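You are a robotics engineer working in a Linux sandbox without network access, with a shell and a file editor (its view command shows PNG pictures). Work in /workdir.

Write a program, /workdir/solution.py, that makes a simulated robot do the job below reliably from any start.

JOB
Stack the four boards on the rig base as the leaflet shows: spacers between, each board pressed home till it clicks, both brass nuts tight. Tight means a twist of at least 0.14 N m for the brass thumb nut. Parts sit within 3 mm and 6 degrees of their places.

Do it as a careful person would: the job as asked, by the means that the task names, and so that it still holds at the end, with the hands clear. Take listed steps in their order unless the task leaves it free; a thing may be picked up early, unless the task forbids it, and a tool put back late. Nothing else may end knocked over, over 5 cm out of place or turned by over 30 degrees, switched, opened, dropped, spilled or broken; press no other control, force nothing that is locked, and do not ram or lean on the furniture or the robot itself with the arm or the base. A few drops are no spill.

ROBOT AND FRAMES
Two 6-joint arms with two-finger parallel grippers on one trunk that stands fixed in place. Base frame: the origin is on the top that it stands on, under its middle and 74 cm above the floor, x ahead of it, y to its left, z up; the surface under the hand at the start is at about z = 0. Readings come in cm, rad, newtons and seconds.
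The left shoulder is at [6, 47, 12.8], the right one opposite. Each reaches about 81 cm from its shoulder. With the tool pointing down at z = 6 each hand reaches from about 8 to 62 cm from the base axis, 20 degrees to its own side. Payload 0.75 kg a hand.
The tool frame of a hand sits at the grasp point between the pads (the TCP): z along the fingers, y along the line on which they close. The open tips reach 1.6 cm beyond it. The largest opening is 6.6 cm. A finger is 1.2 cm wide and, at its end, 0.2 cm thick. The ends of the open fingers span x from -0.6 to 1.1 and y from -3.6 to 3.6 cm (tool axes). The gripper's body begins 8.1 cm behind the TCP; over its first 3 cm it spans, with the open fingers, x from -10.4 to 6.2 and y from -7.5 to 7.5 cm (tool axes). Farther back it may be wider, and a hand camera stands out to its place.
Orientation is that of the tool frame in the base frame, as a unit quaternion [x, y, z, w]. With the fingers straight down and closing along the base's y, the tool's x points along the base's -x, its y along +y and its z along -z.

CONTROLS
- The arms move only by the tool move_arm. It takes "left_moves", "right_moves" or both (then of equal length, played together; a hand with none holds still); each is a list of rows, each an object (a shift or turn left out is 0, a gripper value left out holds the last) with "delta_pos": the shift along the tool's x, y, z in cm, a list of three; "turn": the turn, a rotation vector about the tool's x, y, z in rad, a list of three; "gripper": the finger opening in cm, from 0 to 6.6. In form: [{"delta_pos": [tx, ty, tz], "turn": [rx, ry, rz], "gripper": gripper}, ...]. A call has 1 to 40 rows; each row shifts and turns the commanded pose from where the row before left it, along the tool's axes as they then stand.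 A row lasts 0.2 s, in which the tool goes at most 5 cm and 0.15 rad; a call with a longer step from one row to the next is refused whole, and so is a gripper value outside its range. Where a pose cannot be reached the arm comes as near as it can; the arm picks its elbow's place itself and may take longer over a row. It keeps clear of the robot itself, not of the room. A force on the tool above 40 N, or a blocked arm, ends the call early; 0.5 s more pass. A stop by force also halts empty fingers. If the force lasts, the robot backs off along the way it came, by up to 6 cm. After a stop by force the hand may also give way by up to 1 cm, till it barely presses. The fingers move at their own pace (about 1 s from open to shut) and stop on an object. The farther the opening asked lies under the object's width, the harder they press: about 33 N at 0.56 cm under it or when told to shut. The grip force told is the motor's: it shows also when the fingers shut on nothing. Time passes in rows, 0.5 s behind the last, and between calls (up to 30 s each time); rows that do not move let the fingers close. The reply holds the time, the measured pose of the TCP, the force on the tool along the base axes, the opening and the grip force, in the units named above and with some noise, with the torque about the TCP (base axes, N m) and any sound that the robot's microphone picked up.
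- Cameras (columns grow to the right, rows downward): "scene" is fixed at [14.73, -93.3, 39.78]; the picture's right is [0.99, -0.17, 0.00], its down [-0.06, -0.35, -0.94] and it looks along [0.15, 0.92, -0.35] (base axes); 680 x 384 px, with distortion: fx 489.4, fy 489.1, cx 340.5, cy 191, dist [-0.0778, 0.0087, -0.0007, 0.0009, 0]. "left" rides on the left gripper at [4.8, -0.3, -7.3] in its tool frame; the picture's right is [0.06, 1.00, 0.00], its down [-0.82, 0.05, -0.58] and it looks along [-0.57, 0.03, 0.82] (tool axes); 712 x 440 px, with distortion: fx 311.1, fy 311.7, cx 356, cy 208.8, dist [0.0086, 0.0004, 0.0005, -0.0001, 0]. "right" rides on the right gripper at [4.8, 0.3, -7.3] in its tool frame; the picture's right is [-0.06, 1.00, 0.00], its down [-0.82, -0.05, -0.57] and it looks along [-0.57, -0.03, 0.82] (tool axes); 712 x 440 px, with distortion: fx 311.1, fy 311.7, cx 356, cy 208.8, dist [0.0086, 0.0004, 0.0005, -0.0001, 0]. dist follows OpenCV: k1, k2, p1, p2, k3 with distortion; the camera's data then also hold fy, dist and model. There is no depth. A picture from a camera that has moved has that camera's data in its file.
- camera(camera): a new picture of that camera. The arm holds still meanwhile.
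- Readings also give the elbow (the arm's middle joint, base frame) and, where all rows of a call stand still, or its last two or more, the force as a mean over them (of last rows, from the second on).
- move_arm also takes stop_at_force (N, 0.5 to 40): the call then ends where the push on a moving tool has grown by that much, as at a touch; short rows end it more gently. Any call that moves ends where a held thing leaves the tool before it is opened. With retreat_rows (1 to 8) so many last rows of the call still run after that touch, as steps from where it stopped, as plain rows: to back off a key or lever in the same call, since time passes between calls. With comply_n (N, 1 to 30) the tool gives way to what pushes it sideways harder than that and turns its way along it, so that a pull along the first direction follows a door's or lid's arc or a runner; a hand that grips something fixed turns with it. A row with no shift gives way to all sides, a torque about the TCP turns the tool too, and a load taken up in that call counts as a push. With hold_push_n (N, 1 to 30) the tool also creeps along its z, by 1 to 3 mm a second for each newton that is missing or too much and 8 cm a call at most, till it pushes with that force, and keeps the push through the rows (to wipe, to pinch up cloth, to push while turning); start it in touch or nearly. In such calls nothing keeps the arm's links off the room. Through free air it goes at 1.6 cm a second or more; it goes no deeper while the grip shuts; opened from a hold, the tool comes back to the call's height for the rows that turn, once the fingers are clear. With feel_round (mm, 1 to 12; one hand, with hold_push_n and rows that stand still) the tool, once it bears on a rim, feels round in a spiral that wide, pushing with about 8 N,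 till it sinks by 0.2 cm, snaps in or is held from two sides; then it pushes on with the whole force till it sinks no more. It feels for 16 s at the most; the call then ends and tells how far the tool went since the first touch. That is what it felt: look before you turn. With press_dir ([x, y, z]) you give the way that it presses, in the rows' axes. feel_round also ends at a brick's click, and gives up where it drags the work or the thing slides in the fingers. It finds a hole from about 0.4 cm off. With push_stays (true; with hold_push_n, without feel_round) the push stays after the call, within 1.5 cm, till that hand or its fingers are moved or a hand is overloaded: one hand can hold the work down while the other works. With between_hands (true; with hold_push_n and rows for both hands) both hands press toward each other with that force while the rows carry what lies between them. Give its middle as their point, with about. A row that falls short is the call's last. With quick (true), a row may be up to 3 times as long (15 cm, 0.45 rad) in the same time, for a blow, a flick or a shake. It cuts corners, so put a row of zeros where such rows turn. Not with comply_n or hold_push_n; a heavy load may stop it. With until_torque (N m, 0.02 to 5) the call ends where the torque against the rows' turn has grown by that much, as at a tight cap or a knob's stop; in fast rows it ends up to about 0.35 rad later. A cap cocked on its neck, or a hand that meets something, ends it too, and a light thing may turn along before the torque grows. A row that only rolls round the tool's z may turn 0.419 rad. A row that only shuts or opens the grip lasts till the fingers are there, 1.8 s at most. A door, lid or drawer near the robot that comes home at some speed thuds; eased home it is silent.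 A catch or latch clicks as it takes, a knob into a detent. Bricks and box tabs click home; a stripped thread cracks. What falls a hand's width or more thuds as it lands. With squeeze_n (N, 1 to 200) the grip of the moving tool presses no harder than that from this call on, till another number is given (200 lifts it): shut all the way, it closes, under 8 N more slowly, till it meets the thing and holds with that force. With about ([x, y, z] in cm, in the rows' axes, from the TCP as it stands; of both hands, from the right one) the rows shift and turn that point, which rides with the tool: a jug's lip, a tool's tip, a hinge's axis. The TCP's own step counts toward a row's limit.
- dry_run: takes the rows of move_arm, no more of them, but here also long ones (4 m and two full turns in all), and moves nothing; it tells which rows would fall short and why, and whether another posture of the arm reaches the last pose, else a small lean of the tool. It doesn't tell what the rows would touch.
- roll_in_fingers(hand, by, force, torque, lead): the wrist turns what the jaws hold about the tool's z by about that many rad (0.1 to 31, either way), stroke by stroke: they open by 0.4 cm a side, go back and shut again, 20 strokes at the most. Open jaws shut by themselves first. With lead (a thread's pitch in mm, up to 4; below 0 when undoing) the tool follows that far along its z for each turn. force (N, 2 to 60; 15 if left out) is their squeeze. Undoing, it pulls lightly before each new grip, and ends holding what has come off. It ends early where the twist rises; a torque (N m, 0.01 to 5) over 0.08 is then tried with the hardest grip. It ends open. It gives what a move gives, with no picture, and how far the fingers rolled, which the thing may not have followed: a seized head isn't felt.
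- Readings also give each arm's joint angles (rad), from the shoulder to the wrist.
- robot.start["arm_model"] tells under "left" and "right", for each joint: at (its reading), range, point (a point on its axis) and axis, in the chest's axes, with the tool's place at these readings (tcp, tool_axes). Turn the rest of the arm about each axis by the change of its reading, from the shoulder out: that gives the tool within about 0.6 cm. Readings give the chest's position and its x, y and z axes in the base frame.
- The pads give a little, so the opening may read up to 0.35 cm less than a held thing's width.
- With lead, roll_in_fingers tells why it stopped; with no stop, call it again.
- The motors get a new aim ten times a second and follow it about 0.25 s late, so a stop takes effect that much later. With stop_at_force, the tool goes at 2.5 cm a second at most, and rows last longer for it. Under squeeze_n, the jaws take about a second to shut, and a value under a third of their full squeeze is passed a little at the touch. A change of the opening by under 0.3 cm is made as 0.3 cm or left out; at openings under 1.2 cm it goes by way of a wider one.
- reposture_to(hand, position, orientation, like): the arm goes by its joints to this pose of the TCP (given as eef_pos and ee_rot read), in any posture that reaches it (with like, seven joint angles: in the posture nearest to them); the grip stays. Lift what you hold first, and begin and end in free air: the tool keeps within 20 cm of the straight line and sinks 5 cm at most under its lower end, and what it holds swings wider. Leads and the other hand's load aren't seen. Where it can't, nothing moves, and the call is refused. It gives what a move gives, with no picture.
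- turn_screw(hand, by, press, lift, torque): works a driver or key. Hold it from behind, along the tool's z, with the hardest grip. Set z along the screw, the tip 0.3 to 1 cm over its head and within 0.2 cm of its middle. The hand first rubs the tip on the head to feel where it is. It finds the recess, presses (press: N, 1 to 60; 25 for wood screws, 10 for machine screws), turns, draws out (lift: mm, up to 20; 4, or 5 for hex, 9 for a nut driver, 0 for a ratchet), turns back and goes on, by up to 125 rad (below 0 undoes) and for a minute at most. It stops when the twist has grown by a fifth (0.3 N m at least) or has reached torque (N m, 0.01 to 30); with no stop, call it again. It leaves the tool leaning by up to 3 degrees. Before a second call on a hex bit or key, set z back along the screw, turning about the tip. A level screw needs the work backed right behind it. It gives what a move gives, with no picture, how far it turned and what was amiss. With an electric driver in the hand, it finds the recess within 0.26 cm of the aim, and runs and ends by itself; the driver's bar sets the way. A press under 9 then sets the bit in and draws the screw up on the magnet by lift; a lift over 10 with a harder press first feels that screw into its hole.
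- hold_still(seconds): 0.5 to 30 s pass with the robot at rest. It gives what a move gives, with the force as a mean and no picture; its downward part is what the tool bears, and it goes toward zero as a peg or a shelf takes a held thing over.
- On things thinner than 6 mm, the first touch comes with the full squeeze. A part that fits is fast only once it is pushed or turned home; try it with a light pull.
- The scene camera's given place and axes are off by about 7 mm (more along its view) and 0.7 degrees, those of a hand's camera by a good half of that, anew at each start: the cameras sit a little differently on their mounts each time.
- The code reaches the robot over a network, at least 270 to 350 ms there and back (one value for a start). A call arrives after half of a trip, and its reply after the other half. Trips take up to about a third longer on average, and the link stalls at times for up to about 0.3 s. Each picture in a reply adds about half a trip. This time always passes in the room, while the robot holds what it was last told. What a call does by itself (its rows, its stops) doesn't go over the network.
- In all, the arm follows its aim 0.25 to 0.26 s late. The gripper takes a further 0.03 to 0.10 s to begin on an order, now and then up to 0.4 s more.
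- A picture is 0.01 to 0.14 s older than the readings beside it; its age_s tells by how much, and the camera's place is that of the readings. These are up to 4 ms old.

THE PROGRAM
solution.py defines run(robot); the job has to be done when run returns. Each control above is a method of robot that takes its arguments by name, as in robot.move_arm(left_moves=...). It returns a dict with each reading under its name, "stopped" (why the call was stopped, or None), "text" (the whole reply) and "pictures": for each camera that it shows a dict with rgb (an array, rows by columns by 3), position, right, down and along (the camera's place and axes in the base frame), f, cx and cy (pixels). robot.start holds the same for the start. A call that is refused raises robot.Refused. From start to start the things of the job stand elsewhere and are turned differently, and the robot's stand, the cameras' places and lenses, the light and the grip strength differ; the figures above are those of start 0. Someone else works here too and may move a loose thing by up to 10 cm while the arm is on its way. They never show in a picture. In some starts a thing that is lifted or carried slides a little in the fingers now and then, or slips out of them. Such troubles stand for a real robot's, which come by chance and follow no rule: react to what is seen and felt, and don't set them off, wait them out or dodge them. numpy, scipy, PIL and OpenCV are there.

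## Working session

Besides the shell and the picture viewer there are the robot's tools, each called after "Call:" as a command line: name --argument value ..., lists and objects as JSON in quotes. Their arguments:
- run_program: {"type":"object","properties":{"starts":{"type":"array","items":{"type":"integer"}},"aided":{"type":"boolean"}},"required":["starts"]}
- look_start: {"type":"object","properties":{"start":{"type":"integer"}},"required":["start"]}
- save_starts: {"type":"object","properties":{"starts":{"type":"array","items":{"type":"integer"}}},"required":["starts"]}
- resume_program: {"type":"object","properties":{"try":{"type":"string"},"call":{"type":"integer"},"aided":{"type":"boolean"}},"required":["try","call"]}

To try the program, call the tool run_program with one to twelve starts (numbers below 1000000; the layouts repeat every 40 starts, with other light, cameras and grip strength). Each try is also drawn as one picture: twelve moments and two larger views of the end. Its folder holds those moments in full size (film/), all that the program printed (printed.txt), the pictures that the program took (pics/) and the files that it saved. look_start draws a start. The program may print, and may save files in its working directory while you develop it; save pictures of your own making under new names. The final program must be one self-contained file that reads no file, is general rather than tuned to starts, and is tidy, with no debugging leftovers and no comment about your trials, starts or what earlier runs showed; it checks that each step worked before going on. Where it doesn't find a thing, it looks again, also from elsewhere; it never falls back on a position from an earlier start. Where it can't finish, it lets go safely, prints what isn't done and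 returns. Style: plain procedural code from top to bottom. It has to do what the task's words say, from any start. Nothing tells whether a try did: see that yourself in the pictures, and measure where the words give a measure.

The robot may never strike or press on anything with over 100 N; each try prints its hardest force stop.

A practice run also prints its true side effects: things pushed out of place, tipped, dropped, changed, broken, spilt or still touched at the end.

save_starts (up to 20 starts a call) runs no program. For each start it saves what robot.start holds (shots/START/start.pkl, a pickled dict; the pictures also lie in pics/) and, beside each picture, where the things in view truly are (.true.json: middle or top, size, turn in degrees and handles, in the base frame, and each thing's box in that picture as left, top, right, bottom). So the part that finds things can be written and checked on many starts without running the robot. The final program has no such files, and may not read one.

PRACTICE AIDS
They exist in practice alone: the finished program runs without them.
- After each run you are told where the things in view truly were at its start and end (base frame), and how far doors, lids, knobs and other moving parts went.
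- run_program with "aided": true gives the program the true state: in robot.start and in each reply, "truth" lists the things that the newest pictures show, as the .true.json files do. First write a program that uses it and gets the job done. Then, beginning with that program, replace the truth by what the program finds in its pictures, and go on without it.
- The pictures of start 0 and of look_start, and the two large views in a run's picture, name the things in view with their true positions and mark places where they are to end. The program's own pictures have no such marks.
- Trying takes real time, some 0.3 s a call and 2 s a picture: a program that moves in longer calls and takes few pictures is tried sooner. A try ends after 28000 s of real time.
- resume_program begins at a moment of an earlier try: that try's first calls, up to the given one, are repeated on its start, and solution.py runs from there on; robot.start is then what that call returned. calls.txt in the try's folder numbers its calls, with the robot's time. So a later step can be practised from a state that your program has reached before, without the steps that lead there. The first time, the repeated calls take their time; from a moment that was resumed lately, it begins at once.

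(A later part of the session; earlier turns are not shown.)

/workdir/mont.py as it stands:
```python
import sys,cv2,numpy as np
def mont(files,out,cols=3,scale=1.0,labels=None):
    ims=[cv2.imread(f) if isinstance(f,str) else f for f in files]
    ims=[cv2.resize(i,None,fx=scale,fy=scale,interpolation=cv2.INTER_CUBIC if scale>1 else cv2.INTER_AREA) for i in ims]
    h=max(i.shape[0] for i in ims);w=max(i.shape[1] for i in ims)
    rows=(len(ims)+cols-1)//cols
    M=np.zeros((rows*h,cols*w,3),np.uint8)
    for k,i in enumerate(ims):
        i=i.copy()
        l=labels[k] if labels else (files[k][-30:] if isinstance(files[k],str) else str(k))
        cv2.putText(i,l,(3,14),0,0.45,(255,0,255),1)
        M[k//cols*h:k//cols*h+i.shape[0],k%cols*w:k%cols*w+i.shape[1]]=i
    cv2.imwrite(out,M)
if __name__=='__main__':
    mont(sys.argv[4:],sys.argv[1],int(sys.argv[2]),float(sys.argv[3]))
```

```bash
cd /workdir; cat > tab.py <<'EOF'
import json,glob,pickle,os,numpy as np
names=set()
for s in range(40):
    if not os.path.exists(f'shots/{s}/start.pkl'): continue
    T={}
    for c in ['scene','left','right']:
        for t in json.load(open(f'shots/{s}/pics/000_{c}.true.json'))['things']:
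            T[(t['name'],tuple(t.get('centre',t.get('top',[]))))]=t; names.add(t['name'])
    d=pickle.load(open(f'shots/{s}/start.pkl','rb'))
    b=' '.join(f"{n[0]}({t['centre'][0]:.0f},{t['centre'][1]:.0f},{t['yaw']:.0f})" for (n,_),t in sorted(T.items()) if 'rig' in n)
    sp=np.array([t['centre'] for (n,_),t in T.items() if 'spacer' in n])
    nu=' '.join(f"({t['centre'][0]:.0f},{t['centre'][1]:.0f})" for (n,_),t in sorted(T.items()) if 'brass' in n)
    print(s,b,'| sp',len(sp),sp.min(0)[:2],sp.max(0)[:2],'| nut',nu,'|L',np.round(d['left_eef_pos']),'R',np.round(d['right_eef_pos']), 'sh',d['arm_model']['right']['point'][0],d['chest position'])
print(names)
EOF
python3 tab.py
```

```text
0 b(34,-39,-86) g(43,-37,-76) r(33,-5,-94) w(42,-7,-92) | sp 8 [ 16.2 -34.9] [28.  -1.8] | nut (20,-27) (28,-19) |L [40. 47. 26.] R [ 26. -38.  26.] sh [6.0, -47.0, -4.8] [0.01, -0.0, 12.8]
1 b(33,-38,-88) g(43,-37,48) r(35,-5,-70) w(44,-2,-99) | sp 8 [ 15.4 -38.8] [27.3 -1.7] | nut (21,-20) (26,-18) |L [29. -1. 21.] R [ 28. -31.  30.] sh [6.0, -47.0, -4.8] [0.01, 0.0, 12.79]
2 b(37,-37,-59) g(47,-40,-90) r(34,-3,-94) w(45,-6,110) | sp 8 [ 16.4 -42.5] [ 37.9 -10.4] | nut (21,-19) (22,-24) |L [29. -1. 21.] R [ 30. -38.  25.] sh [6.0, -47.0, -4.8] [0.0, 0.0, 12.79]
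3 b(27,-41,-90) g(37,-40,-80) r(29,-5,-86) r(30,-22,-90) w(39,-7,-91) | sp 2 [ 24.1 -33.2] [ 31.2 -32.7] | nut (22,-24) (22,-18) |L [40. 47. 25.] R [ 27. -41.  26.] sh [6.0, -47.0, -4.8] [-0.01, -0.01, 12.79]
4 b(36,-42,-86) g(46,-44,-97) r(35,-10,-106) w(46,-14,-95) | sp 8 [ 21.6 -50.5] [38.   0.5] | nut (23,-25) (27,-25) |L [39. 47. 20.] R [ 30. -37.  32.] sh [6.0, -47.0, -4.8] [0.0, 0.0, 12.8]
5 b(34,-38,-73) g(43,-36,-103) r(36,-4,-95) w(44,-2,-91) | sp 7 [ 18.1 -41.4] [29.7 -3.8] | nut (21,-22) (27,-19) |L [39. 47. 20.] R [ 32. -32.  32.] sh [6.0, -47.0, -4.8] [-0.0, 0.0, 12.8]
6 b(34,-38,-108) g(45,-41,-82) r(33,-2,-99) w(46,-11,-84) | sp 8 [ 18.5 -46.3] [37.6 -8.4] | nut (24,-26) (25,-19) |L [29. -0. 21.] R [ 28. -44.  32.] sh [6.0, -47.0, -4.8] [-0.0, 0.01, 12.81]
7 b(28,-32,-87) g(37,-32,-88) r(29,-2,-100) w(37,4,-88) | sp 1 [ 21.6 -28.9] [ 21.6 -28.9] | nut (18,-22) (19,-13) |L [39. 47. 20.] R [ 29. -30.  33.] sh [6.0, -47.0, -4.8] [0.0, 0.01, 12.81]
8 b(36,-42,-90) g(46,-34,-89) r(33,-11,-97) r(36,-27,-90) w(47,-16,-85) | sp 3 [ 24.5 -42.3] [29.  -7.2] | nut (21,-28) (26,-27) |L [40. 47. 26.] R [ 29. -44.  26.] sh [6.0, -47.0, -4.8] [0.0, -0.01, 12.81]
9 b(35,-41,-67) g(46,-37,-83) r(33,-3,-81) w(44,-5,159) | sp 2 [ 28.  -35.4] [ 35.6 -31.7] | nut (24,-21) (26,-26) |L [39. 47. 20.] R [ 33. -39.  34.] sh [6.0, -47.0, -4.8] [0.0, -0.0, 12.8]
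10 b(36,-38,-78) g(45,-38,-93) r(32,-6,-94) w(43,-5,-104) | sp 8 [ 13.7 -45.1] [30.2 -3.6] | nut (22,-26) (25,-22) |L [40. 47. 28.] R [ 25. -38.  29.] sh [6.0, -47.0, -4.8] [0.0, -0.02, 12.81]
11 b(32,-43,-73) g(45,-38,-45) r(36,-2,-110) w(45,-9,-100) | sp 8 [ 17.4 -44.3] [30.2 -9.5] | nut (22,-25) (23,-18) |L [40. 47. 26.] R [ 35. -43.  26.] sh [6.0, -47.0, -4.8] [-0.01, 0.03, 12.79]
12 b(34,-37,-93) g(44,-42,-85) r(34,-8,-90) w(42,-3,-83) | sp 8 [ 16.9 -48.5] [35.3 -2.7] | nut (21,-24) (22,-19) |L [39. 47. 20.] R [ 37. -40.  31.] sh [6.0, -47.0, -4.8] [-0.01, -0.0, 12.81]
13 b(32,-39,-93) g(43,-39,-69) r(32,-7,-96) w(42,-4,-83) | sp 8 [ 14.9 -46. ] [36.4  3. ] | nut (24,-21) (27,-17) |L [29.  1. 21.] R [ 34. -40.  26.] sh [6.0, -47.0, -4.8] [0.0, -0.01, 12.79]
14 b(33,-40,-84) g(41,-42,-87) r(34,-6,-78) w(43,-4,-90) | sp 8 [ 12.7 -37.4] [38.2  6.1] | nut (24,-27) (26,-19) |L [29.  1. 21.] R [ 39. -44.  27.] sh [6.0, -47.0, -4.8] [0.01, 0.0, 12.81]
16 b(38,-42,-95) g(47,-41,-104) r(33,-2,-77) w(45,-7,-82) | sp 8 [ 13.9 -37.8] [30.2 -9.1] | nut (21,-21) (22,-27) |L [39. 47. 20.] R [ 28. -35.  31.] sh [6.0, -47.0, -4.8] [0.01, 0.01, 12.79]
17 b(28,-42,-91) g(39,-44,152) r(27,-12,-105) r(30,-27,-90) w(41,-7,-109) | sp 8 [ 14.6 -52.2] [22.3 -4.6] | nut (17,-23) (22,-23) |L [40. 47. 26.] R [ 26. -40.  27.] sh [6.0, -47.0, -4.8] [-0.0, 0.02, 12.81]
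18 b(28,-42,-99) g(38,-42,-77) r(28,-8,-76) w(39,-11,-92) | sp 8 [ 14.9 -53.4] [34.7 -8. ] | nut (17,-28) (21,-29) |L [39. 47. 20.] R [ 35. -40.  32.] sh [6.0, -47.0, -4.8] [-0.0, -0.01, 12.79]
19 b(34,-31,-79) g(42,-27,-91) r(33,5,-86) r(36,-12,-90) w(41,5,-89) | sp 8 [ 16.5 -36.1] [34.1  3.7] | nut (18,-12) (23,-14) |L [29.  1. 21.] R [ 39. -47.  20.] sh [6.0, -47.0, -4.8] [0.03, -0.01, 12.81]
20 b(33,-37,-78) g(41,-42,-95) r(34,-1,-91) w(44,-1,-71) | sp 8 [ 15.  -43.7] [33.5 -7.5] | nut (24,-25) (24,-20) |L [29. -1. 21.] R [ 35. -49.  33.] sh [6.0, -47.0, -4.8] [0.02, 0.0, 12.8]
21 b(32,-42,-100) g(41,-37,-86) r(36,-5,-101) w(44,-8,-84) | sp 6 [ 16.9 -35.8] [28.9 -1.3] | nut (23,-22) (27,-20) |L [40. 47. 24.] R [ 36. -44.  25.] sh [6.0, -47.0, -4.8] [-0.01, -0.02, 12.8]
22 b(33,-37,-84) g(42,-41,-110) r(34,-7,-111) w(47,-11,-70) | sp 8 [ 18.  -47.7] [34.3  3.4] | nut (23,-20) (26,-25) |L [29.  1. 21.] R [ 30. -29.  33.] sh [6.0, -47.0, -4.8] [-0.0, -0.0, 12.81]
23 b(32,-39,-87) g(42,-36,-100) r(33,-8,-89) w(43,-3,-72) | sp 8 [ 16.3 -47.6] [27.5 -3.8] | nut (23,-17) (25,-25) |L [39. 47. 20.] R [ 36. -39.  30.] sh [6.0, -47.0, -4.8] [0.01, -0.0, 12.8]
24 b(28,-36,-93) g(37,-39,-80) r(28,-5,-89) w(36,-4,-100) | sp 1 [ 28.1 -46.1] [ 28.1 -46.1] | nut (16,-24) (22,-27) |L [39. 47. 20.] R [ 35. -46.  32.] sh [6.0, -47.0, -4.8] [0.01, 0.02, 12.8]
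25 b(32,-27,101) g(41,-28,-89) r(32,8,-97) w(44,8,-84) | sp 8 [ 19.1 -37. ] [39.   3.5] | nut (23,-16) (26,-10) |L [34.  7. 21.] R [ 39. -47.  20.] sh [6.0, -47.0, -4.8] [-0.0, 0.0, 12.8]
26 b(34,-39,-92) g(44,-39,-116) r(34,-4,-99) w(44,-4,-62) | sp 8 [ 12.4 -35.1] [ 29.3 -10.6] | nut (26,-21) (27,-25) |L [40. 47. 24.] R [ 29. -35.  25.] sh [6.0, -47.0, -4.8] [0.01, 0.0, 12.79]
27 b(34,-33,-120) g(45,-26,-87) r(34,5,-86) r(36,-12,-90) w(42,6,-94) | sp 7 [ 13.7 -24.9] [27.6  6.7] | nut (26,-8) (26,-12) |L [35.  4. 21.] R [ 39. -47.  20.] sh [6.0, -47.0, -4.8] [-0.0, -0.0, 12.79]
28 b(31,-39,-93) g(42,-36,-87) r(32,-5,-100) w(43,-8,-89) | sp 8 [ 13.9 -39.8] [21.8  0.5] | nut (23,-21) (28,-17) |L [39. 47. 20.] R [ 27. -32.  33.] sh [6.0, -47.0, -4.8] [-0.01, 0.01, 12.8]
29 b(34,-39,-94) g(42,-41,-90) r(32,-5,-93) r(36,-22,-90) w(42,-7,-91) | sp 8 [ 17.8 -47.4] [28.2  1.2] | nut (21,-17) (24,-26) |L [29. -0. 21.] R [ 28. -31.  33.] sh [6.0, -47.0, -4.8] [0.01, -0.0, 12.79]
30 b(28,-42,-81) g(38,-38,-72) r(27,-8,-91) r(30,-22,-90) w(38,-7,-66) | sp 6 [ 12.4 -36.1] [22.4 -6.2] | nut (16,-25) (18,-18) |L [29. -1. 21.] R [ 32. -37.  33.] sh [6.0, -47.0, -4.8] [-0.01, -0.01, 12.79]
31 b(28,-40,-93) g(37,-37,-77) r(28,-5,-97) w(40,-2,-77) | sp 8 [ 14.  -45.9] [26.6 -6.6] | nut (16,-19) (21,-23) |L [29. -0. 21.] R [ 29. -38.  33.] sh [6.0, -47.0, -4.8] [0.0, -0.01, 12.81]
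32 b(30,-38,-91) g(41,-36,-122) r(28,2,-86) r(30,-17,-90) w(41,1,-69) | sp 8 [  9.1 -40.6] [23.7  0.8] | nut (16,-17) (17,-11) |L [29. -1. 21.] R [ 29. -36.  26.] sh [6.0, -47.0, -4.8] [-0.02, -0.0, 12.8]
33 b(34,-38,-92) g(43,-38,-119) r(33,-6,-93) w(41,-0,-92) | sp 8 [ 15.4 -45.5] [32.5 -3.1] | nut (22,-26) (26,-21) |L [39. 47. 20.] R [ 33. -42.  34.] sh [6.0, -47.0, -4.8] [0.02, 0.0, 12.8]
34 b(26,-37,-87) g(36,-35,-89) r(29,-2,-95) w(38,0,-84) | sp 4 [ 12.8 -33.9] [ 23.8 -22.9] | nut (22,-12) (22,-19) |L [40. 47. 25.] R [ 34. -38.  26.] sh [6.0, -47.0, -4.8] [0.01, 0.01, 12.8]
35 b(32,-38,-92) g(44,-39,-142) r(35,-7,-114) w(45,-17,-91) | sp 8 [ 16.6 -38.9] [26.8  0.4] | nut (20,-26) (27,-19) |L [40. 47. 24.] R [ 27. -41.  25.] sh [6.0, -47.0, -4.8] [0.01, 0.02, 12.82]
36 b(28,-36,-97) g(37,-40,-83) r(28,-4,-90) r(30,-22,-90) w(36,-5,-87) | sp 8 [ 12.7 -32.7] [22.2 -4.6] | nut (15,-24) (21,-19) |L [29. -0. 21.] R [ 29. -42.  26.] sh [6.0, -47.0, -4.8] [0.01, 0.01, 12.8]
37 b(33,-40,-94) g(44,-39,-58) r(37,-2,-78) w(47,-15,-90) | sp 8 [ 15.  -43.8] [30.9 -6.7] | nut (22,-19) (27,-20) |L [39. 47. 20.] R [ 29. -30.  34.] sh [6.0, -47.0, -4.8] [0.01, -0.0, 12.81]
38 b(27,-39,-97) g(37,-40,-87) r(27,-4,-92) w(38,-8,-83) | sp 8 [ 12.1 -47.2] [31.3 -2.8] | nut (16,-19) (22,-22) |L [39. 47. 20.] R [ 29. -36.  31.] sh [6.0, -47.0, -4.8] [-0.01, 0.0, 12.8]
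39 b(34,-40,-77) g(43,-38,-95) r(34,-4,-90) r(36,-22,-90) w(42,-6,-98) | sp 1 [ 30.9 -12.7] [ 30.9 -12.7] | nut (22,-24) (26,-20) |L [40. 47. 25.] R [ 32. -37.  25.] sh [6.0, -47.0, -4.8] [0.03, -0.0, 12.81]
{'card cage', 'processor card', 'white rig board', 'thumb nut', 'leaflet', 'card stand', 'new card', 'serial card', 'program card', 'red tray', 'black cartridge', 'green rig board', 'nylon spacer', 'red rig board', 'blue rig board', 'brass thumb nut', 'rig base', 'cage lid'}
```

```bash
cd /workdir; cat > tab2.py <<'EOF'
import json,glob,pickle,os,numpy as np
for s in range(40):
    if not os.path.exists(f'shots/{s}/start.pkl'): continue
    seen=set()
    for c in ['scene','left','right']:
        for t in json.load(open(f'shots/{s}/pics/000_{c}.true.json'))['things']:
            if t['name'] in('rig base','leaflet') and t['name'] not in seen: seen.add(t['name']); print(s,c,t)
    d=pickle.load(open(f'shots/{s}/start.pkl','rb'))
    if s<12: print('   ',{c:(p['rgb'].shape,p['f'],p['cx'],p['cy']) for c,p in d['pictures'].items()})
EOF
python3 tab2.py; cat shots/3/pics/000_scene.true.json | head -c 600
```

```text
    {'scene': ((384, 680, 3), 489.4, 340.5, 191.0), 'right': ((440, 712, 3), 311.1, 356.0, 208.8), 'left': ((440, 712, 3), 311.1, 356.0, 208.8)}
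    {'scene': ((384, 680, 3), 489.4, 340.5, 191.0), 'right': ((440, 712, 3), 311.1, 356.0, 208.8), 'left': ((440, 712, 3), 311.1, 356.0, 208.8)}
    {'scene': ((384, 680, 3), 489.4, 340.5, 191.0), 'right': ((440, 712, 3), 311.1, 356.0, 208.8), 'left': ((440, 712, 3), 311.1, 356.0, 208.8)}
3 scene {'name': 'leaflet', 'centre': [59.0, 29.0, 13.3], 'size': [42.0, 19.3, 26.5], 'yaw': -90.0, 'tilt': 0, 'foot_top_z': [0.0, 26.5], 'box': [235, -8, 368, 134]}
3 scene {'name': 'rig base', 'centre': [30.5, -22.0, 4.8], 'size': [14.0, 9.4, 9.6], 'yaw': -90.0, 'tilt': 0, 'foot_top_z': [0.0, 9.6], 'box': [361, 202, 416, 251]}
    {'scene': ((384, 680, 3), 489.4, 340.5, 191.0), 'right': ((440, 712, 3), 311.1, 356.0, 208.8), 'left': ((440, 712, 3), 311.1, 356.0, 208.8)}
    {'scene': ((384, 680, 3), 489.4, 340.5, 191.0), 'right': ((440, 712, 3), 311.1, 356.0, 208.8), 'left': ((440, 712, 3), 311.1, 356.0, 208.8)}
    {'scene': ((384, 680, 3), 489.4, 340.5, 191.0), 'right': ((440, 712, 3), 311.1, 356.0, 208.8), 'left': ((440, 712, 3), 311.1, 356.0, 208.8)}
    {'scene': ((384, 680, 3), 489.4, 340.5, 191.0), 'right': ((440, 712, 3), 311.1, 356.0, 208.8), 'left': ((440, 712, 3), 311.1, 356.0, 208.8)}
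7 scene {'name': 'leaflet', 'centre': [59.0, 34.0, 13.3], 'size': [42.0, 19.3, 26.5], 'yaw': -90.0, 'tilt': 0, 'foot_top_z': [0.0, 26.5], 'box': [161, -15, 335, 96]}
    {'scene': ((384, 680, 3), 399.7, 340.5, 191.0), 'right': ((440, 712, 3), 311.1, 356.0, 208.8), 'left': ((440, 712, 3), 311.1, 356.0, 208.8)}
8 scene {'name': 'rig base', 'centre': [35.5, -27.0, 4.8], 'size': [14.0, 9.4, 9.6], 'yaw': -90.0, 'tilt': 0, 'foot_top_z': [0.0, 9.6], 'box': [402, 162, 449, 195]}
8 scene {'name': 'leaflet', 'centre': [64.0, 24.0, 13.3], 'size': [42.0, 19.3, 26.5], 'yaw': -90.0, 'tilt': 0, 'foot_top_z': [0.0, 26.5], 'box': [171, 53, 325, 153]}
    {'scene': ((384, 680, 3), 489.4, 340.5, 191.0), 'right': ((440, 712, 3), 311.1, 356.0, 208.8), 'left': ((440, 712, 3), 311.1, 356.0, 208.8)}
    {'scene': ((384, 680, 3), 398.9, 340.5, 191.0), 'right': ((440, 712, 3), 311.1, 356.0, 208.8), 'left': ((440, 712, 3), 311.1, 356.0, 208.8)}
    {'scene': ((384, 680, 3), 489.4, 340.5, 191.0), 'right': ((440, 712, 3), 311.1, 356.0, 208.8), 'left': ((440, 712, 3), 311.1, 356.0, 208.8)}
    {'scene': ((384, 680, 3), 489.4, 340.5, 191.0), 'right': ((440, 712, 3), 311.1, 356.0, 208.8), 'left': ((440, 712, 3), 311.1, 356.0, 208.8)}
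17 scene {'name': 'rig base', 'centre': [30.5, -27.0, 4.8], 'size': [14.0, 9.4, 9.6], 'yaw': -90.0, 'tilt': 0, 'foot_top_z': [0.0, 9.6], 'box': [424, 150, 487, 193]}
19 scene {'name': 'rig base', 'centre': [35.5, -12.0, 4.8], 'size': [14.0, 9.4, 9.6], 'yaw': -90.0, 'tilt': 0, 'foot_top_z': [0.0, 9.6], 'box': [291, 206, 379, 278]}
24 scene {'name': 'leaflet', 'centre': [59.0, 29.0, 13.3], 'size': [42.0, 19.3, 26.5], 'yaw': -90.0, 'tilt': 0, 'foot_top_z': [0.0, 26.5], 'box': [84, 21, 267, 132]}
27 scene {'name': 'rig base', 'centre': [35.5, -12.0, 4.8], 'size': [14.0, 9.4, 9.6], 'yaw': -90.0, 'tilt': 0, 'foot_top_z': [0.0, 9.6], 'box': [228, 201, 315, 274]}
29 scene {'name': 'rig base', 'centre': [35.5, -22.0, 4.8], 'size': [14.0, 9.4, 9.6], 'yaw': -90.0, 'tilt': 0, 'foot_top_z': [0.0, 9.6], 'box': [346, 149, 417, 229]}
30 scene {'name': 'rig base', 'centre': [30.5, -22.0, 4.8], 'size': [14.0, 9.4, 9.6], 'yaw': -90.0, 'tilt': 0, 'foot_top_z': [0.0, 9.6], 'box': [221, 202, 304, 274]}
32 scene {'name': 'rig base', 'centre': [30.5, -17.0, 4.8], 'size': [14.0, 9.4, 9.6], 'yaw': -90.0, 'tilt': 0, 'foot_top_z': [0.0, 9.6], 'box': [288, 157, 364, 232]}
34 scene {'name': 'leaflet', 'centre': [59.0, 34.0, 13.3], 'size': [42.0, 19.3, 26.5], 'yaw': -90.0, 'tilt': 0, 'foot_top_z': [0.0, 26.5], 'box': [168, -16, 323, 118]}
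36 scene {'name': 'rig base', 'centre': [30.5, -22.0, 4.8], 'size': [14.0, 9.4, 9.6], 'yaw': -90.0, 'tilt': 0, 'foot_top_z': [0.0, 9.6], 'box': [224, 184, 296, 261]}
39 scene {'name': 'rig base', 'centre': [35.5, -22.0, 4.8], 'size': [14.0, 9.4, 9.6], 'yaw': -90.0, 'tilt': 0, 'foot_top_z': [0.0, 9.6], 'box': [404, 154, 449, 185]}
39 scene {'name': 'leaflet', 'centre': [64.0, 29.0, 13.3], 'size': [42.0, 19.3, 26.5], 'yaw': -90.0, 'tilt': 0, 'foot_top_z': [0.0, 26.5], 'box': [194, 14, 340, 111]}
{"time_s": 0.0, "things": [{"name": "nylon spacer", "centre": [24.1, -33.2, 0.8], "size": [1.1, 1.1, 1.5], "yaw": -101.0, "tilt": 0, "foot_top_z": [0.0, 1.5]}, {"name": "nylon spacer", "centre": [31.2, -32.7, 0.8], "size": [1.1, 1.1, 1.5], "yaw": -124.0, "tilt": 0, "foot_top_z": [0.0, 1.5]}, {"name": "green rig board", "centre": [37.4, -40.4, 1.1], "size": [10.0, 5.6, 2.3], "yaw": -80.0, "tilt": 0, "foot_top_z": [0.0, 2.3], "box": [435, 227, 457, 248]}, {"name": "red rig board", "centre": [28.9, -5.1, 1.1], "size": [10.0, 5.6, 2.3], "yaw": -86.0, "tilt": 0, "foot_top_z": [0.0, 2.3], "box": [32
```

```bash
cd /workdir; cat > base0.py <<'EOF'
import numpy as np, cv2, pickle, os, time
from scipy.spatial.transform import Rotation as Rot
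DOWN=np.array([[-1.,0,0],[0,1,0],[0,0,-1]])
def Rz(a): return Rot.from_rotvec([0,0,a]).as_matrix()
def Ry(a): return Rot.from_rotvec([0,a,0]).as_matrix()
def Rx(a): return Rot.from_rotvec([a,0,0]).as_matrix()
def pose(r,h='right'): return np.array(r[h+'_eef_pos'],float),Rot.from_quat(r[h+'_ee_rot']).as_matrix()
def rows_to(p0,R0,p1,R1,step=3.0,turn=0.14,grip=None,nmin=1):
    rv=Rot.from_matrix(R0.T@R1).as_rotvec(); d=np.asarray(p1)-p0
    n=max(nmin,int(np.ceil(max(np.linalg.norm(d)/step,np.linalg.norm(rv)/turn))))
    rows=[];R=R0
    for i in range(n):
        row={'delta_pos':(R.T@d/n).tolist(),'turn':(rv/n).tolist()}
        if grip is not None: row['gripper']=grip
        rows.append(row); R=R@Rot.from_rotvec(rv/n).as_matrix()
    return rows
EOF
cat > ex1.py <<'EOF'
def run(robot):
    print(os.getcwd(), os.listdir('.'))
    r=robot.start
    log=[]
    def go(p,R,grip=None):
        nonlocal r
        p0,R0=pose(r)
        r=robot.move_arm(right_moves=rows_to(p0,R0,p,R,grip=grip))
        p1,R1=pose(r)
        print('go',np.round(p,2),'err',np.round(p1-p,2),np.round(np.degrees(Rot.from_matrix(R1@R.T).as_rotvec()),2),r['right_wrist_force'],r['clock'],list(r['pictures']),r['stopped'])
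    def pic():
        c=robot.camera(camera='right'); log.append(c); return c
    go([30,-22,26],DOWN)
    print(r['text']); print(r.keys())
    c=pic(); print(c['text']); print(c.keys())
    go([42,-22,22],Ry(-0.7)@DOWN); pic()
    go([46,-12,20],Ry(-0.8)@DOWN); pic()
    go([46,-32,20],Ry(-0.8)@DOWN); pic()
    go([46,-32,13],Ry(-0.8)@DOWN); pic()
    go([46,-12,13],Ry(-0.8)@DOWN); pic()
    go([46,-12,20],Ry(-0.8)@DOWN);
    go([34,-22,20],Ry(0.3)@DOWN); pic()
    go([36,-22,13],DOWN); pic()
    go([36,-22,13],DOWN); go([36,-22,13],DOWN); 
    go([34,-38,13],DOWN); 
    go([34,-38,5],DOWN); pic()
    go([26,-24,5],DOWN); pic()
    go([26,-24,15],DOWN);
    pickle.dump(log,open('log.pkl','wb'))
EOF
cat base0.py ex1.py > solution.py
```

```text
(no output)
```

Call:
run_program --starts '[0]' --aided true

```text
start 0: the program ran to its end; ended at 31 s after 25 calls; force stops 0; side effects: none; picture: runs/004_start0/film.png
truly, at the start (base frame, cm): nylon spacer middle [17.9, -22.2, 0.8], turned -118.0 degrees; nylon spacer middle [25.3, -23.9, 0.8], turned -116.0 degrees; nylon spacer middle [25.8, -13.7, 0.8], turned -59.0 degrees; nylon spacer middle [16.2, -27.7, 0.8], turned -119.0 degrees; nylon spacer middle [19.0, -18.4, 0.8], turned -109.0 degrees; nylon spacer middle [28.0, -29.1, 0.8], turned -72.0 degrees; nylon spacer middle [21.8, -1.8, 0.8], turned 18.0 degrees; nylon spacer middle [18.7, -34.9, 0.8], turned 158.0 degrees; green rig board middle [42.8, -36.8, 1.1], turned -76.0 degrees; red rig board middle [33.4, -4.6, 1.1], turned -94.0 degrees; blue rig board middle [34.1, -38.7, 1.1], turned -86.0 degrees; white rig board middle [41.9, -7.4, 1.1], turned -92.0 degrees; brass thumb nut middle [27.8, -19.2, 0.9], turned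 -92.0 degrees; brass thumb nut middle [19.9, -27.4, 0.9], turned -171.0 degrees; thumb nut middle [28.0, 36.2, 11.4], turned -90.0 degrees; cage lid middle [28.0, 29.0, 11.5], turned -90.0 degrees
truly, at the end (base frame, cm): nylon spacer middle [17.9, -22.2, 0.8], turned -118.0 degrees; nylon spacer middle [25.3, -23.9, 0.8], turned -116.0 degrees; nylon spacer middle [25.8, -13.7, 0.8], turned -59.0 degrees; nylon spacer middle [16.2, -27.7, 0.8], turned -119.0 degrees; nylon spacer middle [19.0, -18.4, 0.8], turned -109.0 degrees; nylon spacer middle [28.0, -29.1, 0.8], turned -72.0 degrees; nylon spacer middle [21.8, -1.8, 0.8], turned 18.0 degrees; nylon spacer middle [18.7, -34.9, 0.8], turned 158.0 degrees; green rig board middle [42.8, -36.8, 1.1], turned -76.0 degrees; red rig board middle [33.4, -4.6, 1.1], turned -94.0 degrees; blue rig board middle [34.1, -38.7, 1.1], turned -86.0 degrees; white rig board middle [41.9, -7.4, 1.1], turned -92.0 degrees; brass thumb nut middle [27.8, -19.2, 0.9], turned -92.0 degrees; brass thumb nut middle [19.9, -27.4, 0.9], turned -171.0 degrees; rig base middle [35.5, -22.0, 4.8], turned -90.0 degrees; thumb nut middle [28.0, 36.2, 11.4], turned -90.0 degrees
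9.59, 47.11, 25.85]
left_ee_rot: [0.0, 1.0, -0.001, -0.01]
left_wrist_force: [0.3, -0.3, 0.3]
left_ft_torque: [0.07, -0.1, 0.04]
left_opening: 6.6
left_gripper_force: 0.1
left_joint angles: [-0.003, -0.061, 0.0, 1.543, 0.0, 1.681, -0.005]
left_elbow: [10.1, 46.99, 43.09]
right_eef_pos: [29.85, -22.19, 25.86]
right_ee_rot: [-0.001, 1.0, -0.006, -0.004]
right_wrist_force: [-4.1, -5.0, -3.9]
right_ft_torque: [-0.04, 0.04, 0.14]
right_opening: 6.6
right_gripper_force: 0.2
right_joint angles: [0.806, -0.037, 0.0, 1.513, 0.0, 1.681, 0.803]
right_elbow: [9.41, -43.51, 42.99]
right joints allow a turn about the tool's z of: [2.094, -3.84]
chest position: [0.01, -0.0, 12.8]
chest axes: [[1.0, 0.0, 0.0], [0.0, 1.0, 0.0], [0.0, 0.0, 1.0]]
dict_keys(['stopped', 'text', 'clock', 'left_eef_pos', 'left_ee_rot', 'left_wrist_force', 'left_ft_torque', 'left_opening', 'left_gripper_force', 'left_joint angles', 'left_elbow', 'right_eef_pos', 'right_ee_rot', 'right_wrist_force', 'right_ft_torque', 'right_opening', 'right_gripper_force', 'right_joint angles', 'right_elbow', "right joints allow a turn about the tool's z of", 'chest position', 'chest axes', 'truth', 'pictures'])
taken
dict_keys(['stopped', 'text', 'taken', 'truth', 'pictures'])
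go [ 42 -22  22] err [0.1  0.22 0.54] [ 0.55 -0.39 -0.17] [-0.9, 0.6, 3.5] 4.6 [] None
go [ 46 -12  20] err [ 0.03 -0.18 -0.59] [-0.41  0.55  0.08] [-5.6, -7.3, -1.8] 6.7 [] None
go [ 46 -32  20] err [ 0.33  0.43 -0.16] [ 0.24 -0.32 -0.27] [5.6, 4.4, -0.4] 9.4 [] None
go [ 46 -32  13] err [-0.14 -0.09  0.65] [ 0.57 -0.68  0.12] [-0.4, 0.5, 3.6] 11.4 [] None
go [ 46 -12  13] err [-0.18 -0.67 -0.79] [-0.89  0.66 -0.25] [-5.2, -7.2, -1.1] 14.1 [] None
go [ 46 -12  20] err [ 0.14  0.14 -1.3 ] [-1.02  0.91  0.07] [1.1, 0.4, -3.9] 16.0 [] None
go [ 34 -22  20] err [0.01 0.25 0.65] [ 0.83 -1.32  0.11] [-1.0, 1.2, -2.4] 18.5 [] None
go [ 36 -22  13] err [0.13 0.03 0.  ] [0.11 0.92 0.23] [8.3, 5.8, 0.4] 20.4 [] None
go [ 36 -22  13] err [ 0.04  0.   -0.11] [ 0.23 -0.11  0.23] [7.8, 5.7, 0.3] 21.9 [] None
go [ 36 -22  13] err [-0.05 -0.07 -0.08] [ 0.    0.   -0.34] [3.5, 2.7, -1.5] 22.9 [] None
go [ 34 -38  13] err [0.01 0.47 0.34] [ 0.34 -0.23 -0.11] [6.5, 2.9, 0.6] 24.9 [] None
go [ 34 -38   5] err [-0.07  0.01  0.41] [ 0.46 -0.8   0.  ] [0.2, 1.3, 2.8] 26.4 [] None
go [ 26 -24   5] err [-0.13 -0.79 -0.35] [-0.57  0.11  0.34] [-3.3, -4.5, 0.6] 28.9 [] None
go [ 26 -24  15] err [ 0.05  0.02 -0.67] [-0.92  0.46  0.23] [1.2, -0.6, -4.2] 31.1 [] None
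```

```bash
cd /workdir; ls runs/004_start0 runs/004_start0/pics runs/004_start0/film; head -c 400 runs/004_start0/printed.txt; cat runs/004_start0/calls.txt | head -8; python3 mont.py tmp/m1.png 2 1.4 $(ls runs/004_start0/pics/*right.png | sed -n 3,6p)
```

```text
runs/004_start0:
calls.txt
film
film.png
log.pkl
pics
printed.txt
solution.py

runs/004_start0/film:
00_0s.png
01_7s.png
02_7s.png
03_12s.png
04_12s.png
05_18s.png
06_18s.png
07_25s.png
08_25s.png
09_31s.png
10_31s.png
11_31s.png

runs/004_start0/pics:
000_left.json
000_left.png
000_right.json
000_right.png
000_scene.json
000_scene.png
002_right.json
002_right.png
004_right.json
004_right.png
007_right.json
007_right.png
009_right.json
009_right.png
011_right.json
011_right.png
014_right.json
014_right.png
018_right.json
018_right.png
020_right.json
020_right.png
026_right.json
026_right.png
028_right.json
028_right.png
/workdir/runs/004_start0 ['.link', 'solution.py', 'printed.txt', 'pics']
go [ 30 -22  26] err [-0.15 -0.19 -0.14] [-0.69  0.46  0.11] [-4.1, -5.0, -3.9] 1.9 [] None
clock: 1.9
left_eef_pos: [39.59, 47.11, 25.85]
left_ee_rot: [0.0, 1.0, -0.001, -0.01]
left_wrist_force: [0.3, -0.3, 0.3]
left_ft_torque: [0.07, -0.1, 0.04]
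left_opening: 6.6
left_gripper_force: 0.1
left_joint angles: [-0.003, -0.061, 01 1.9 s move_arm
2 2.3 s camera
3 4.6 s move_arm
4 4.9 s camera
5 6.7 s move_arm
6 7.0 s camera
7 9.4 s move_arm
8 9.7 s camera
```

View /workdir/tmp/m1.png

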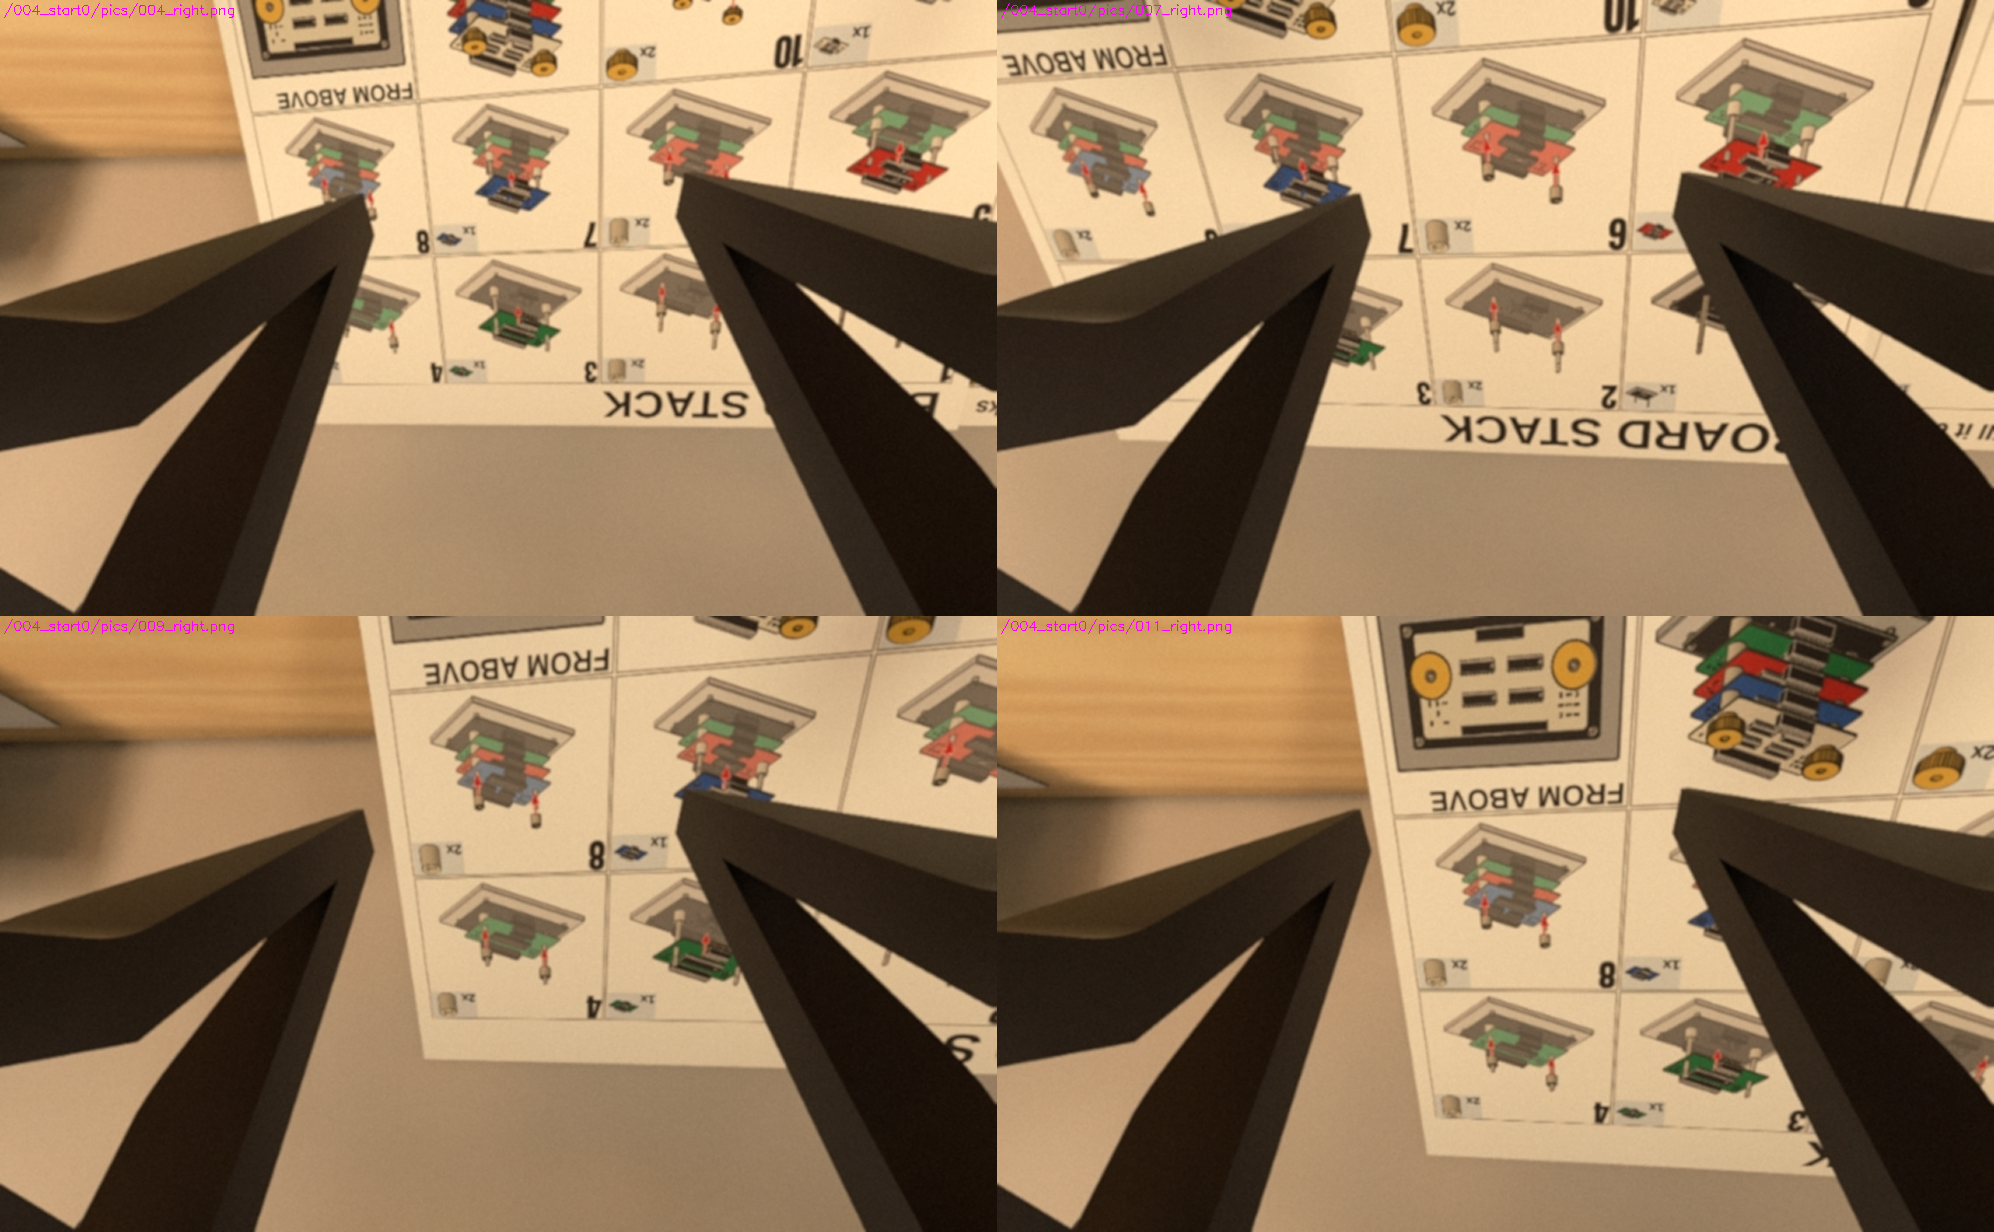

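```bash
cd /workdir; python3 mont.py tmp/m1.png 2 1.4 runs/004_start0/pics/{018,020,026,028}_right.png
```

```text
(no output)
```

View /workdir/tmp/m1.png

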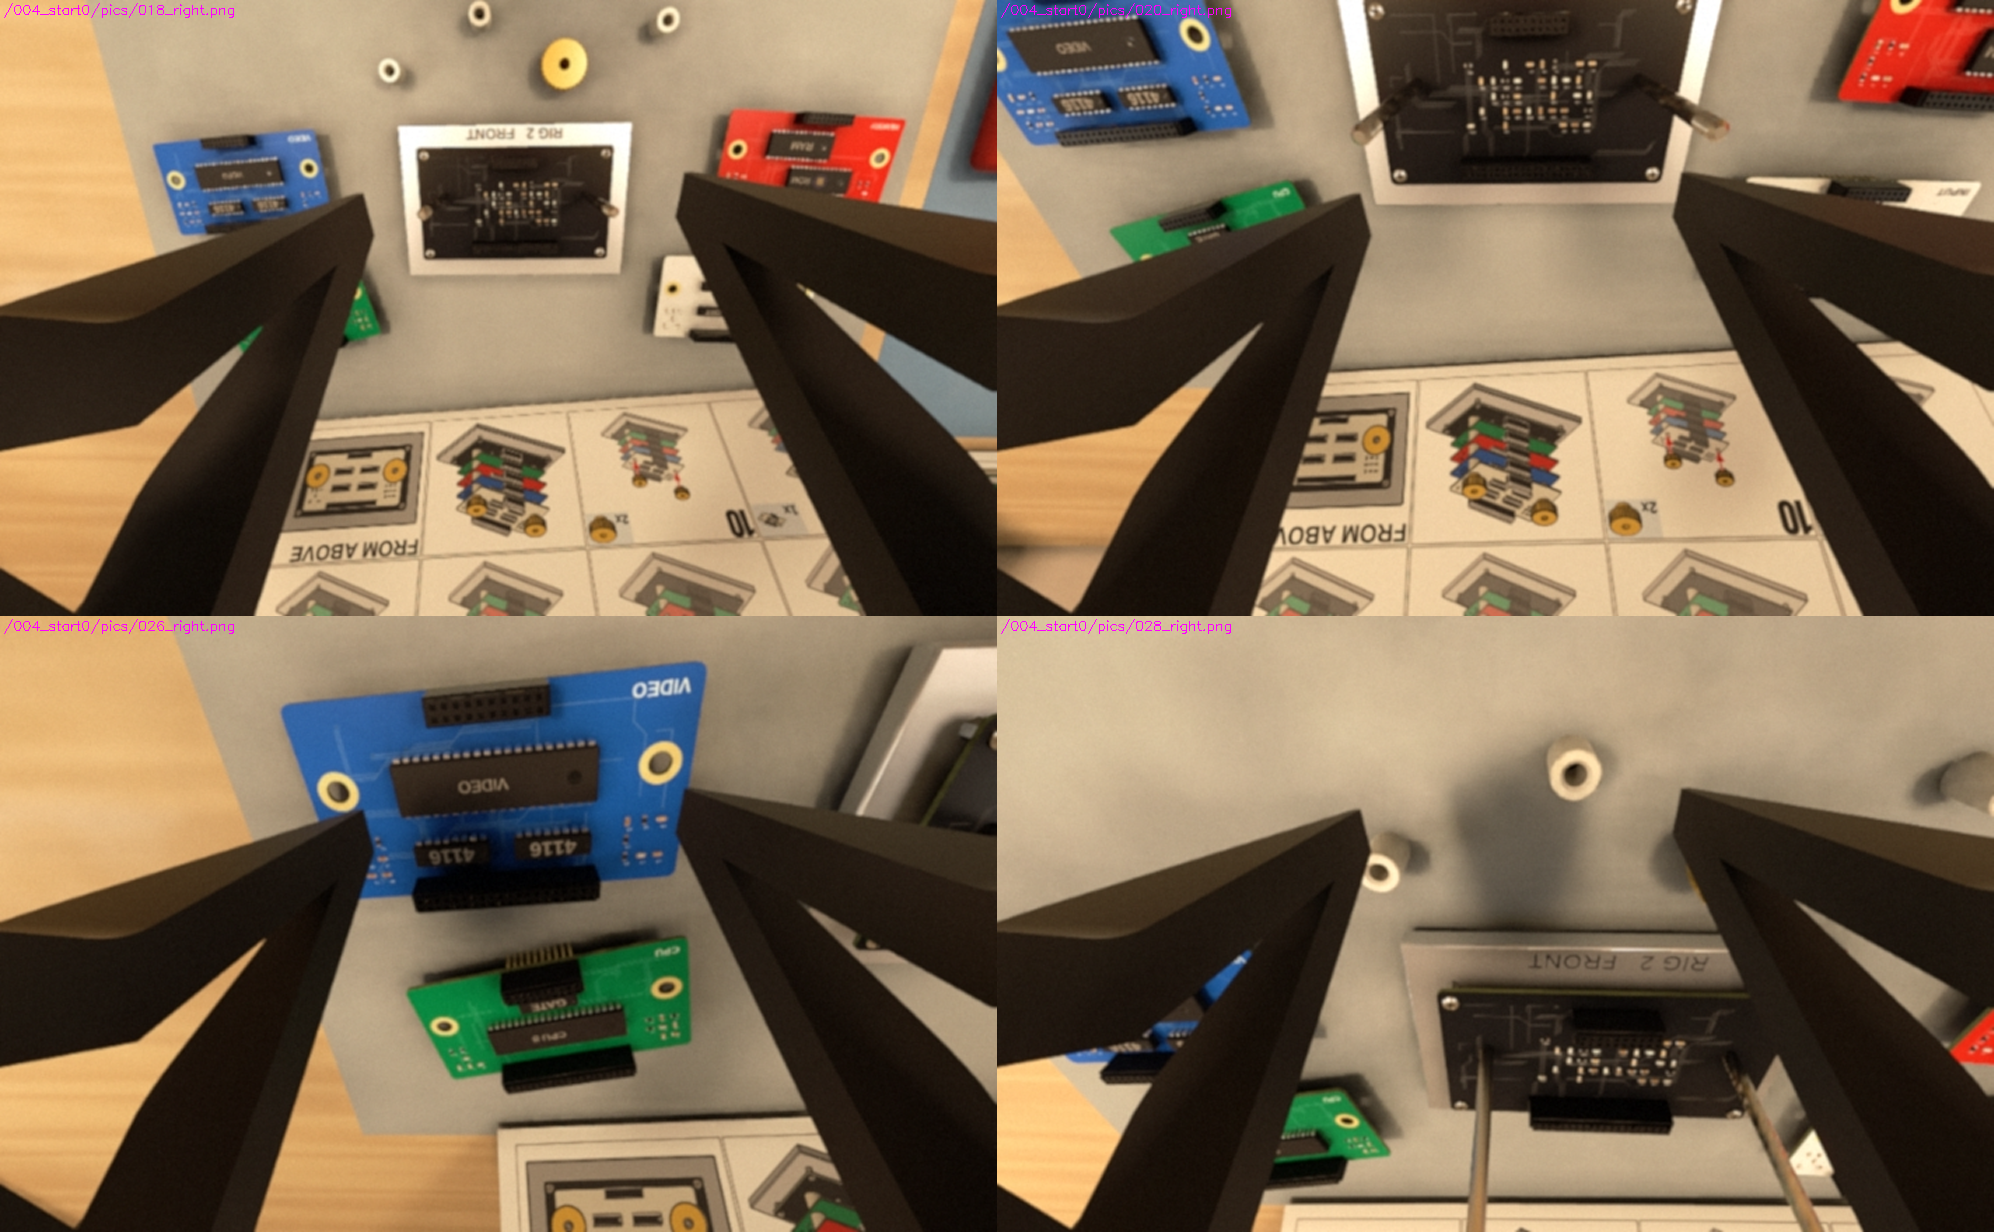

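```bash
cd /workdir; python3 -c "
import cv2,glob,pickle
for f in sorted(glob.glob('runs/004_start0/film/*'))[:2]+['runs/004_start0/film.png']: print(f,cv2.imread(f).shape)
L=pickle.load(open('runs/004_start0/log.pkl','rb'))
c=L[6]
print(c['taken']); print({k:v for k,v in c['pictures']['right'].items() if k!='rgb'})
for t in c['truth']: print(t)
"
```

```text
runs/004_start0/film/00_0s.png (400, 640, 3)
runs/004_start0/film/01_7s.png (400, 640, 3)
runs/004_start0/film.png (1000, 1280, 3)

{'position': array([ 31.43, -21.68,  29.07]), 'right': array([ 5.450e-02,  9.985e-01, -1.000e-04]), 'down': array([ 0.9444, -0.0515,  0.3247]), 'along': array([ 0.3242, -0.0178, -0.9459]), 'f': 311.1, 'cx': 356.0, 'cy': 208.8, 'fy': 311.7, 'dist': array([ 0.0086,  0.0004,  0.0005, -0.0001,  0.    ]), 'model': 'radial', 'age_s': 0.081}
{'name': 'nylon spacer', 'centre': [17.9, -22.2, 0.8], 'size': [1.1, 1.1, 1.5], 'yaw': -118.0, 'tilt': 0, 'foot_top_z': [0.0, 1.5]}
{'name': 'nylon spacer', 'centre': [25.3, -23.9, 0.8], 'size': [1.1, 1.1, 1.5], 'yaw': -116.0, 'tilt': 0, 'foot_top_z': [0.0, 1.5]}
{'name': 'nylon spacer', 'centre': [25.8, -13.7, 0.8], 'size': [1.1, 1.1, 1.5], 'yaw': -59.0, 'tilt': 0, 'foot_top_z': [0.0, 1.5]}
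{'name': 'nylon spacer', 'centre': [16.2, -27.7, 0.8], 'size': [1.1, 1.1, 1.5], 'yaw': -119.0, 'tilt': 0, 'foot_top_z': [0.0, 1.5]}
{'name': 'nylon spacer', 'centre': [19.0, -18.4, 0.8], 'size': [1.1, 1.1, 1.5], 'yaw': -109.0, 'tilt': 0, 'foot_top_z': [0.0, 1.5]}
{'name': 'nylon spacer', 'centre': [28.0, -29.1, 0.8], 'size': [1.1, 1.1, 1.5], 'yaw': -72.0, 'tilt': 0, 'foot_top_z': [0.0, 1.5]}
{'name': 'nylon spacer', 'centre': [21.8, -1.8, 0.8], 'size': [1.1, 1.1, 1.5], 'yaw': 18.0, 'tilt': 0, 'foot_top_z': [0.0, 1.5]}
{'name': 'nylon spacer', 'centre': [18.7, -34.9, 0.8], 'size': [1.1, 1.1, 1.5], 'yaw': 158.0, 'tilt': 0, 'foot_top_z': [0.0, 1.5]}
{'name': 'green rig board', 'centre': [42.8, -36.8, 1.1], 'size': [10.0, 5.6, 2.3], 'yaw': -76.0, 'tilt': 0, 'foot_top_z': [0.0, 2.3]}
{'name': 'red rig board', 'centre': [33.4, -4.6, 1.1], 'size': [10.0, 5.6, 2.3], 'yaw': -94.0, 'tilt': 0, 'foot_top_z': [0.0, 2.3]}
{'name': 'blue rig board', 'centre': [34.1, -38.7, 1.1], 'size': [10.0, 5.6, 2.3], 'yaw': -86.0, 'tilt': 0, 'foot_top_z': [0.0, 2.3]}
{'name': 'white rig board', 'centre': [41.9, -7.4, 1.1], 'size': [10.0, 5.6, 2.3], 'yaw': -92.0, 'tilt': 0, 'foot_top_z': [0.0, 2.3]}
{'name': 'brass thumb nut', 'centre': [27.8, -19.2, 0.9], 'size': [2.3, 2.3, 1.7], 'yaw': -92.0, 'tilt': 0, 'foot_top_z': [0.0, 1.7]}
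{'name': 'brass thumb nut', 'centre': [19.9, -27.4, 0.9], 'size': [2.3, 2.3, 1.7], 'yaw': -171.0, 'tilt': 0, 'foot_top_z': [0.0, 1.7]}
{'name': 'rig base', 'centre': [35.5, -22.0, 4.8], 'size': [14.0, 9.4, 9.6], 'yaw': -90.0, 'tilt': 0, 'foot_top_z': [0.0, 9.6]}
{'name': 'thumb nut', 'centre': [28.0, 36.2, 11.4], 'size': [2.3, 2.3, 1.7], 'yaw': -90.0, 'tilt': 0, 'foot_top_z': [10.5, 12.2]}
```

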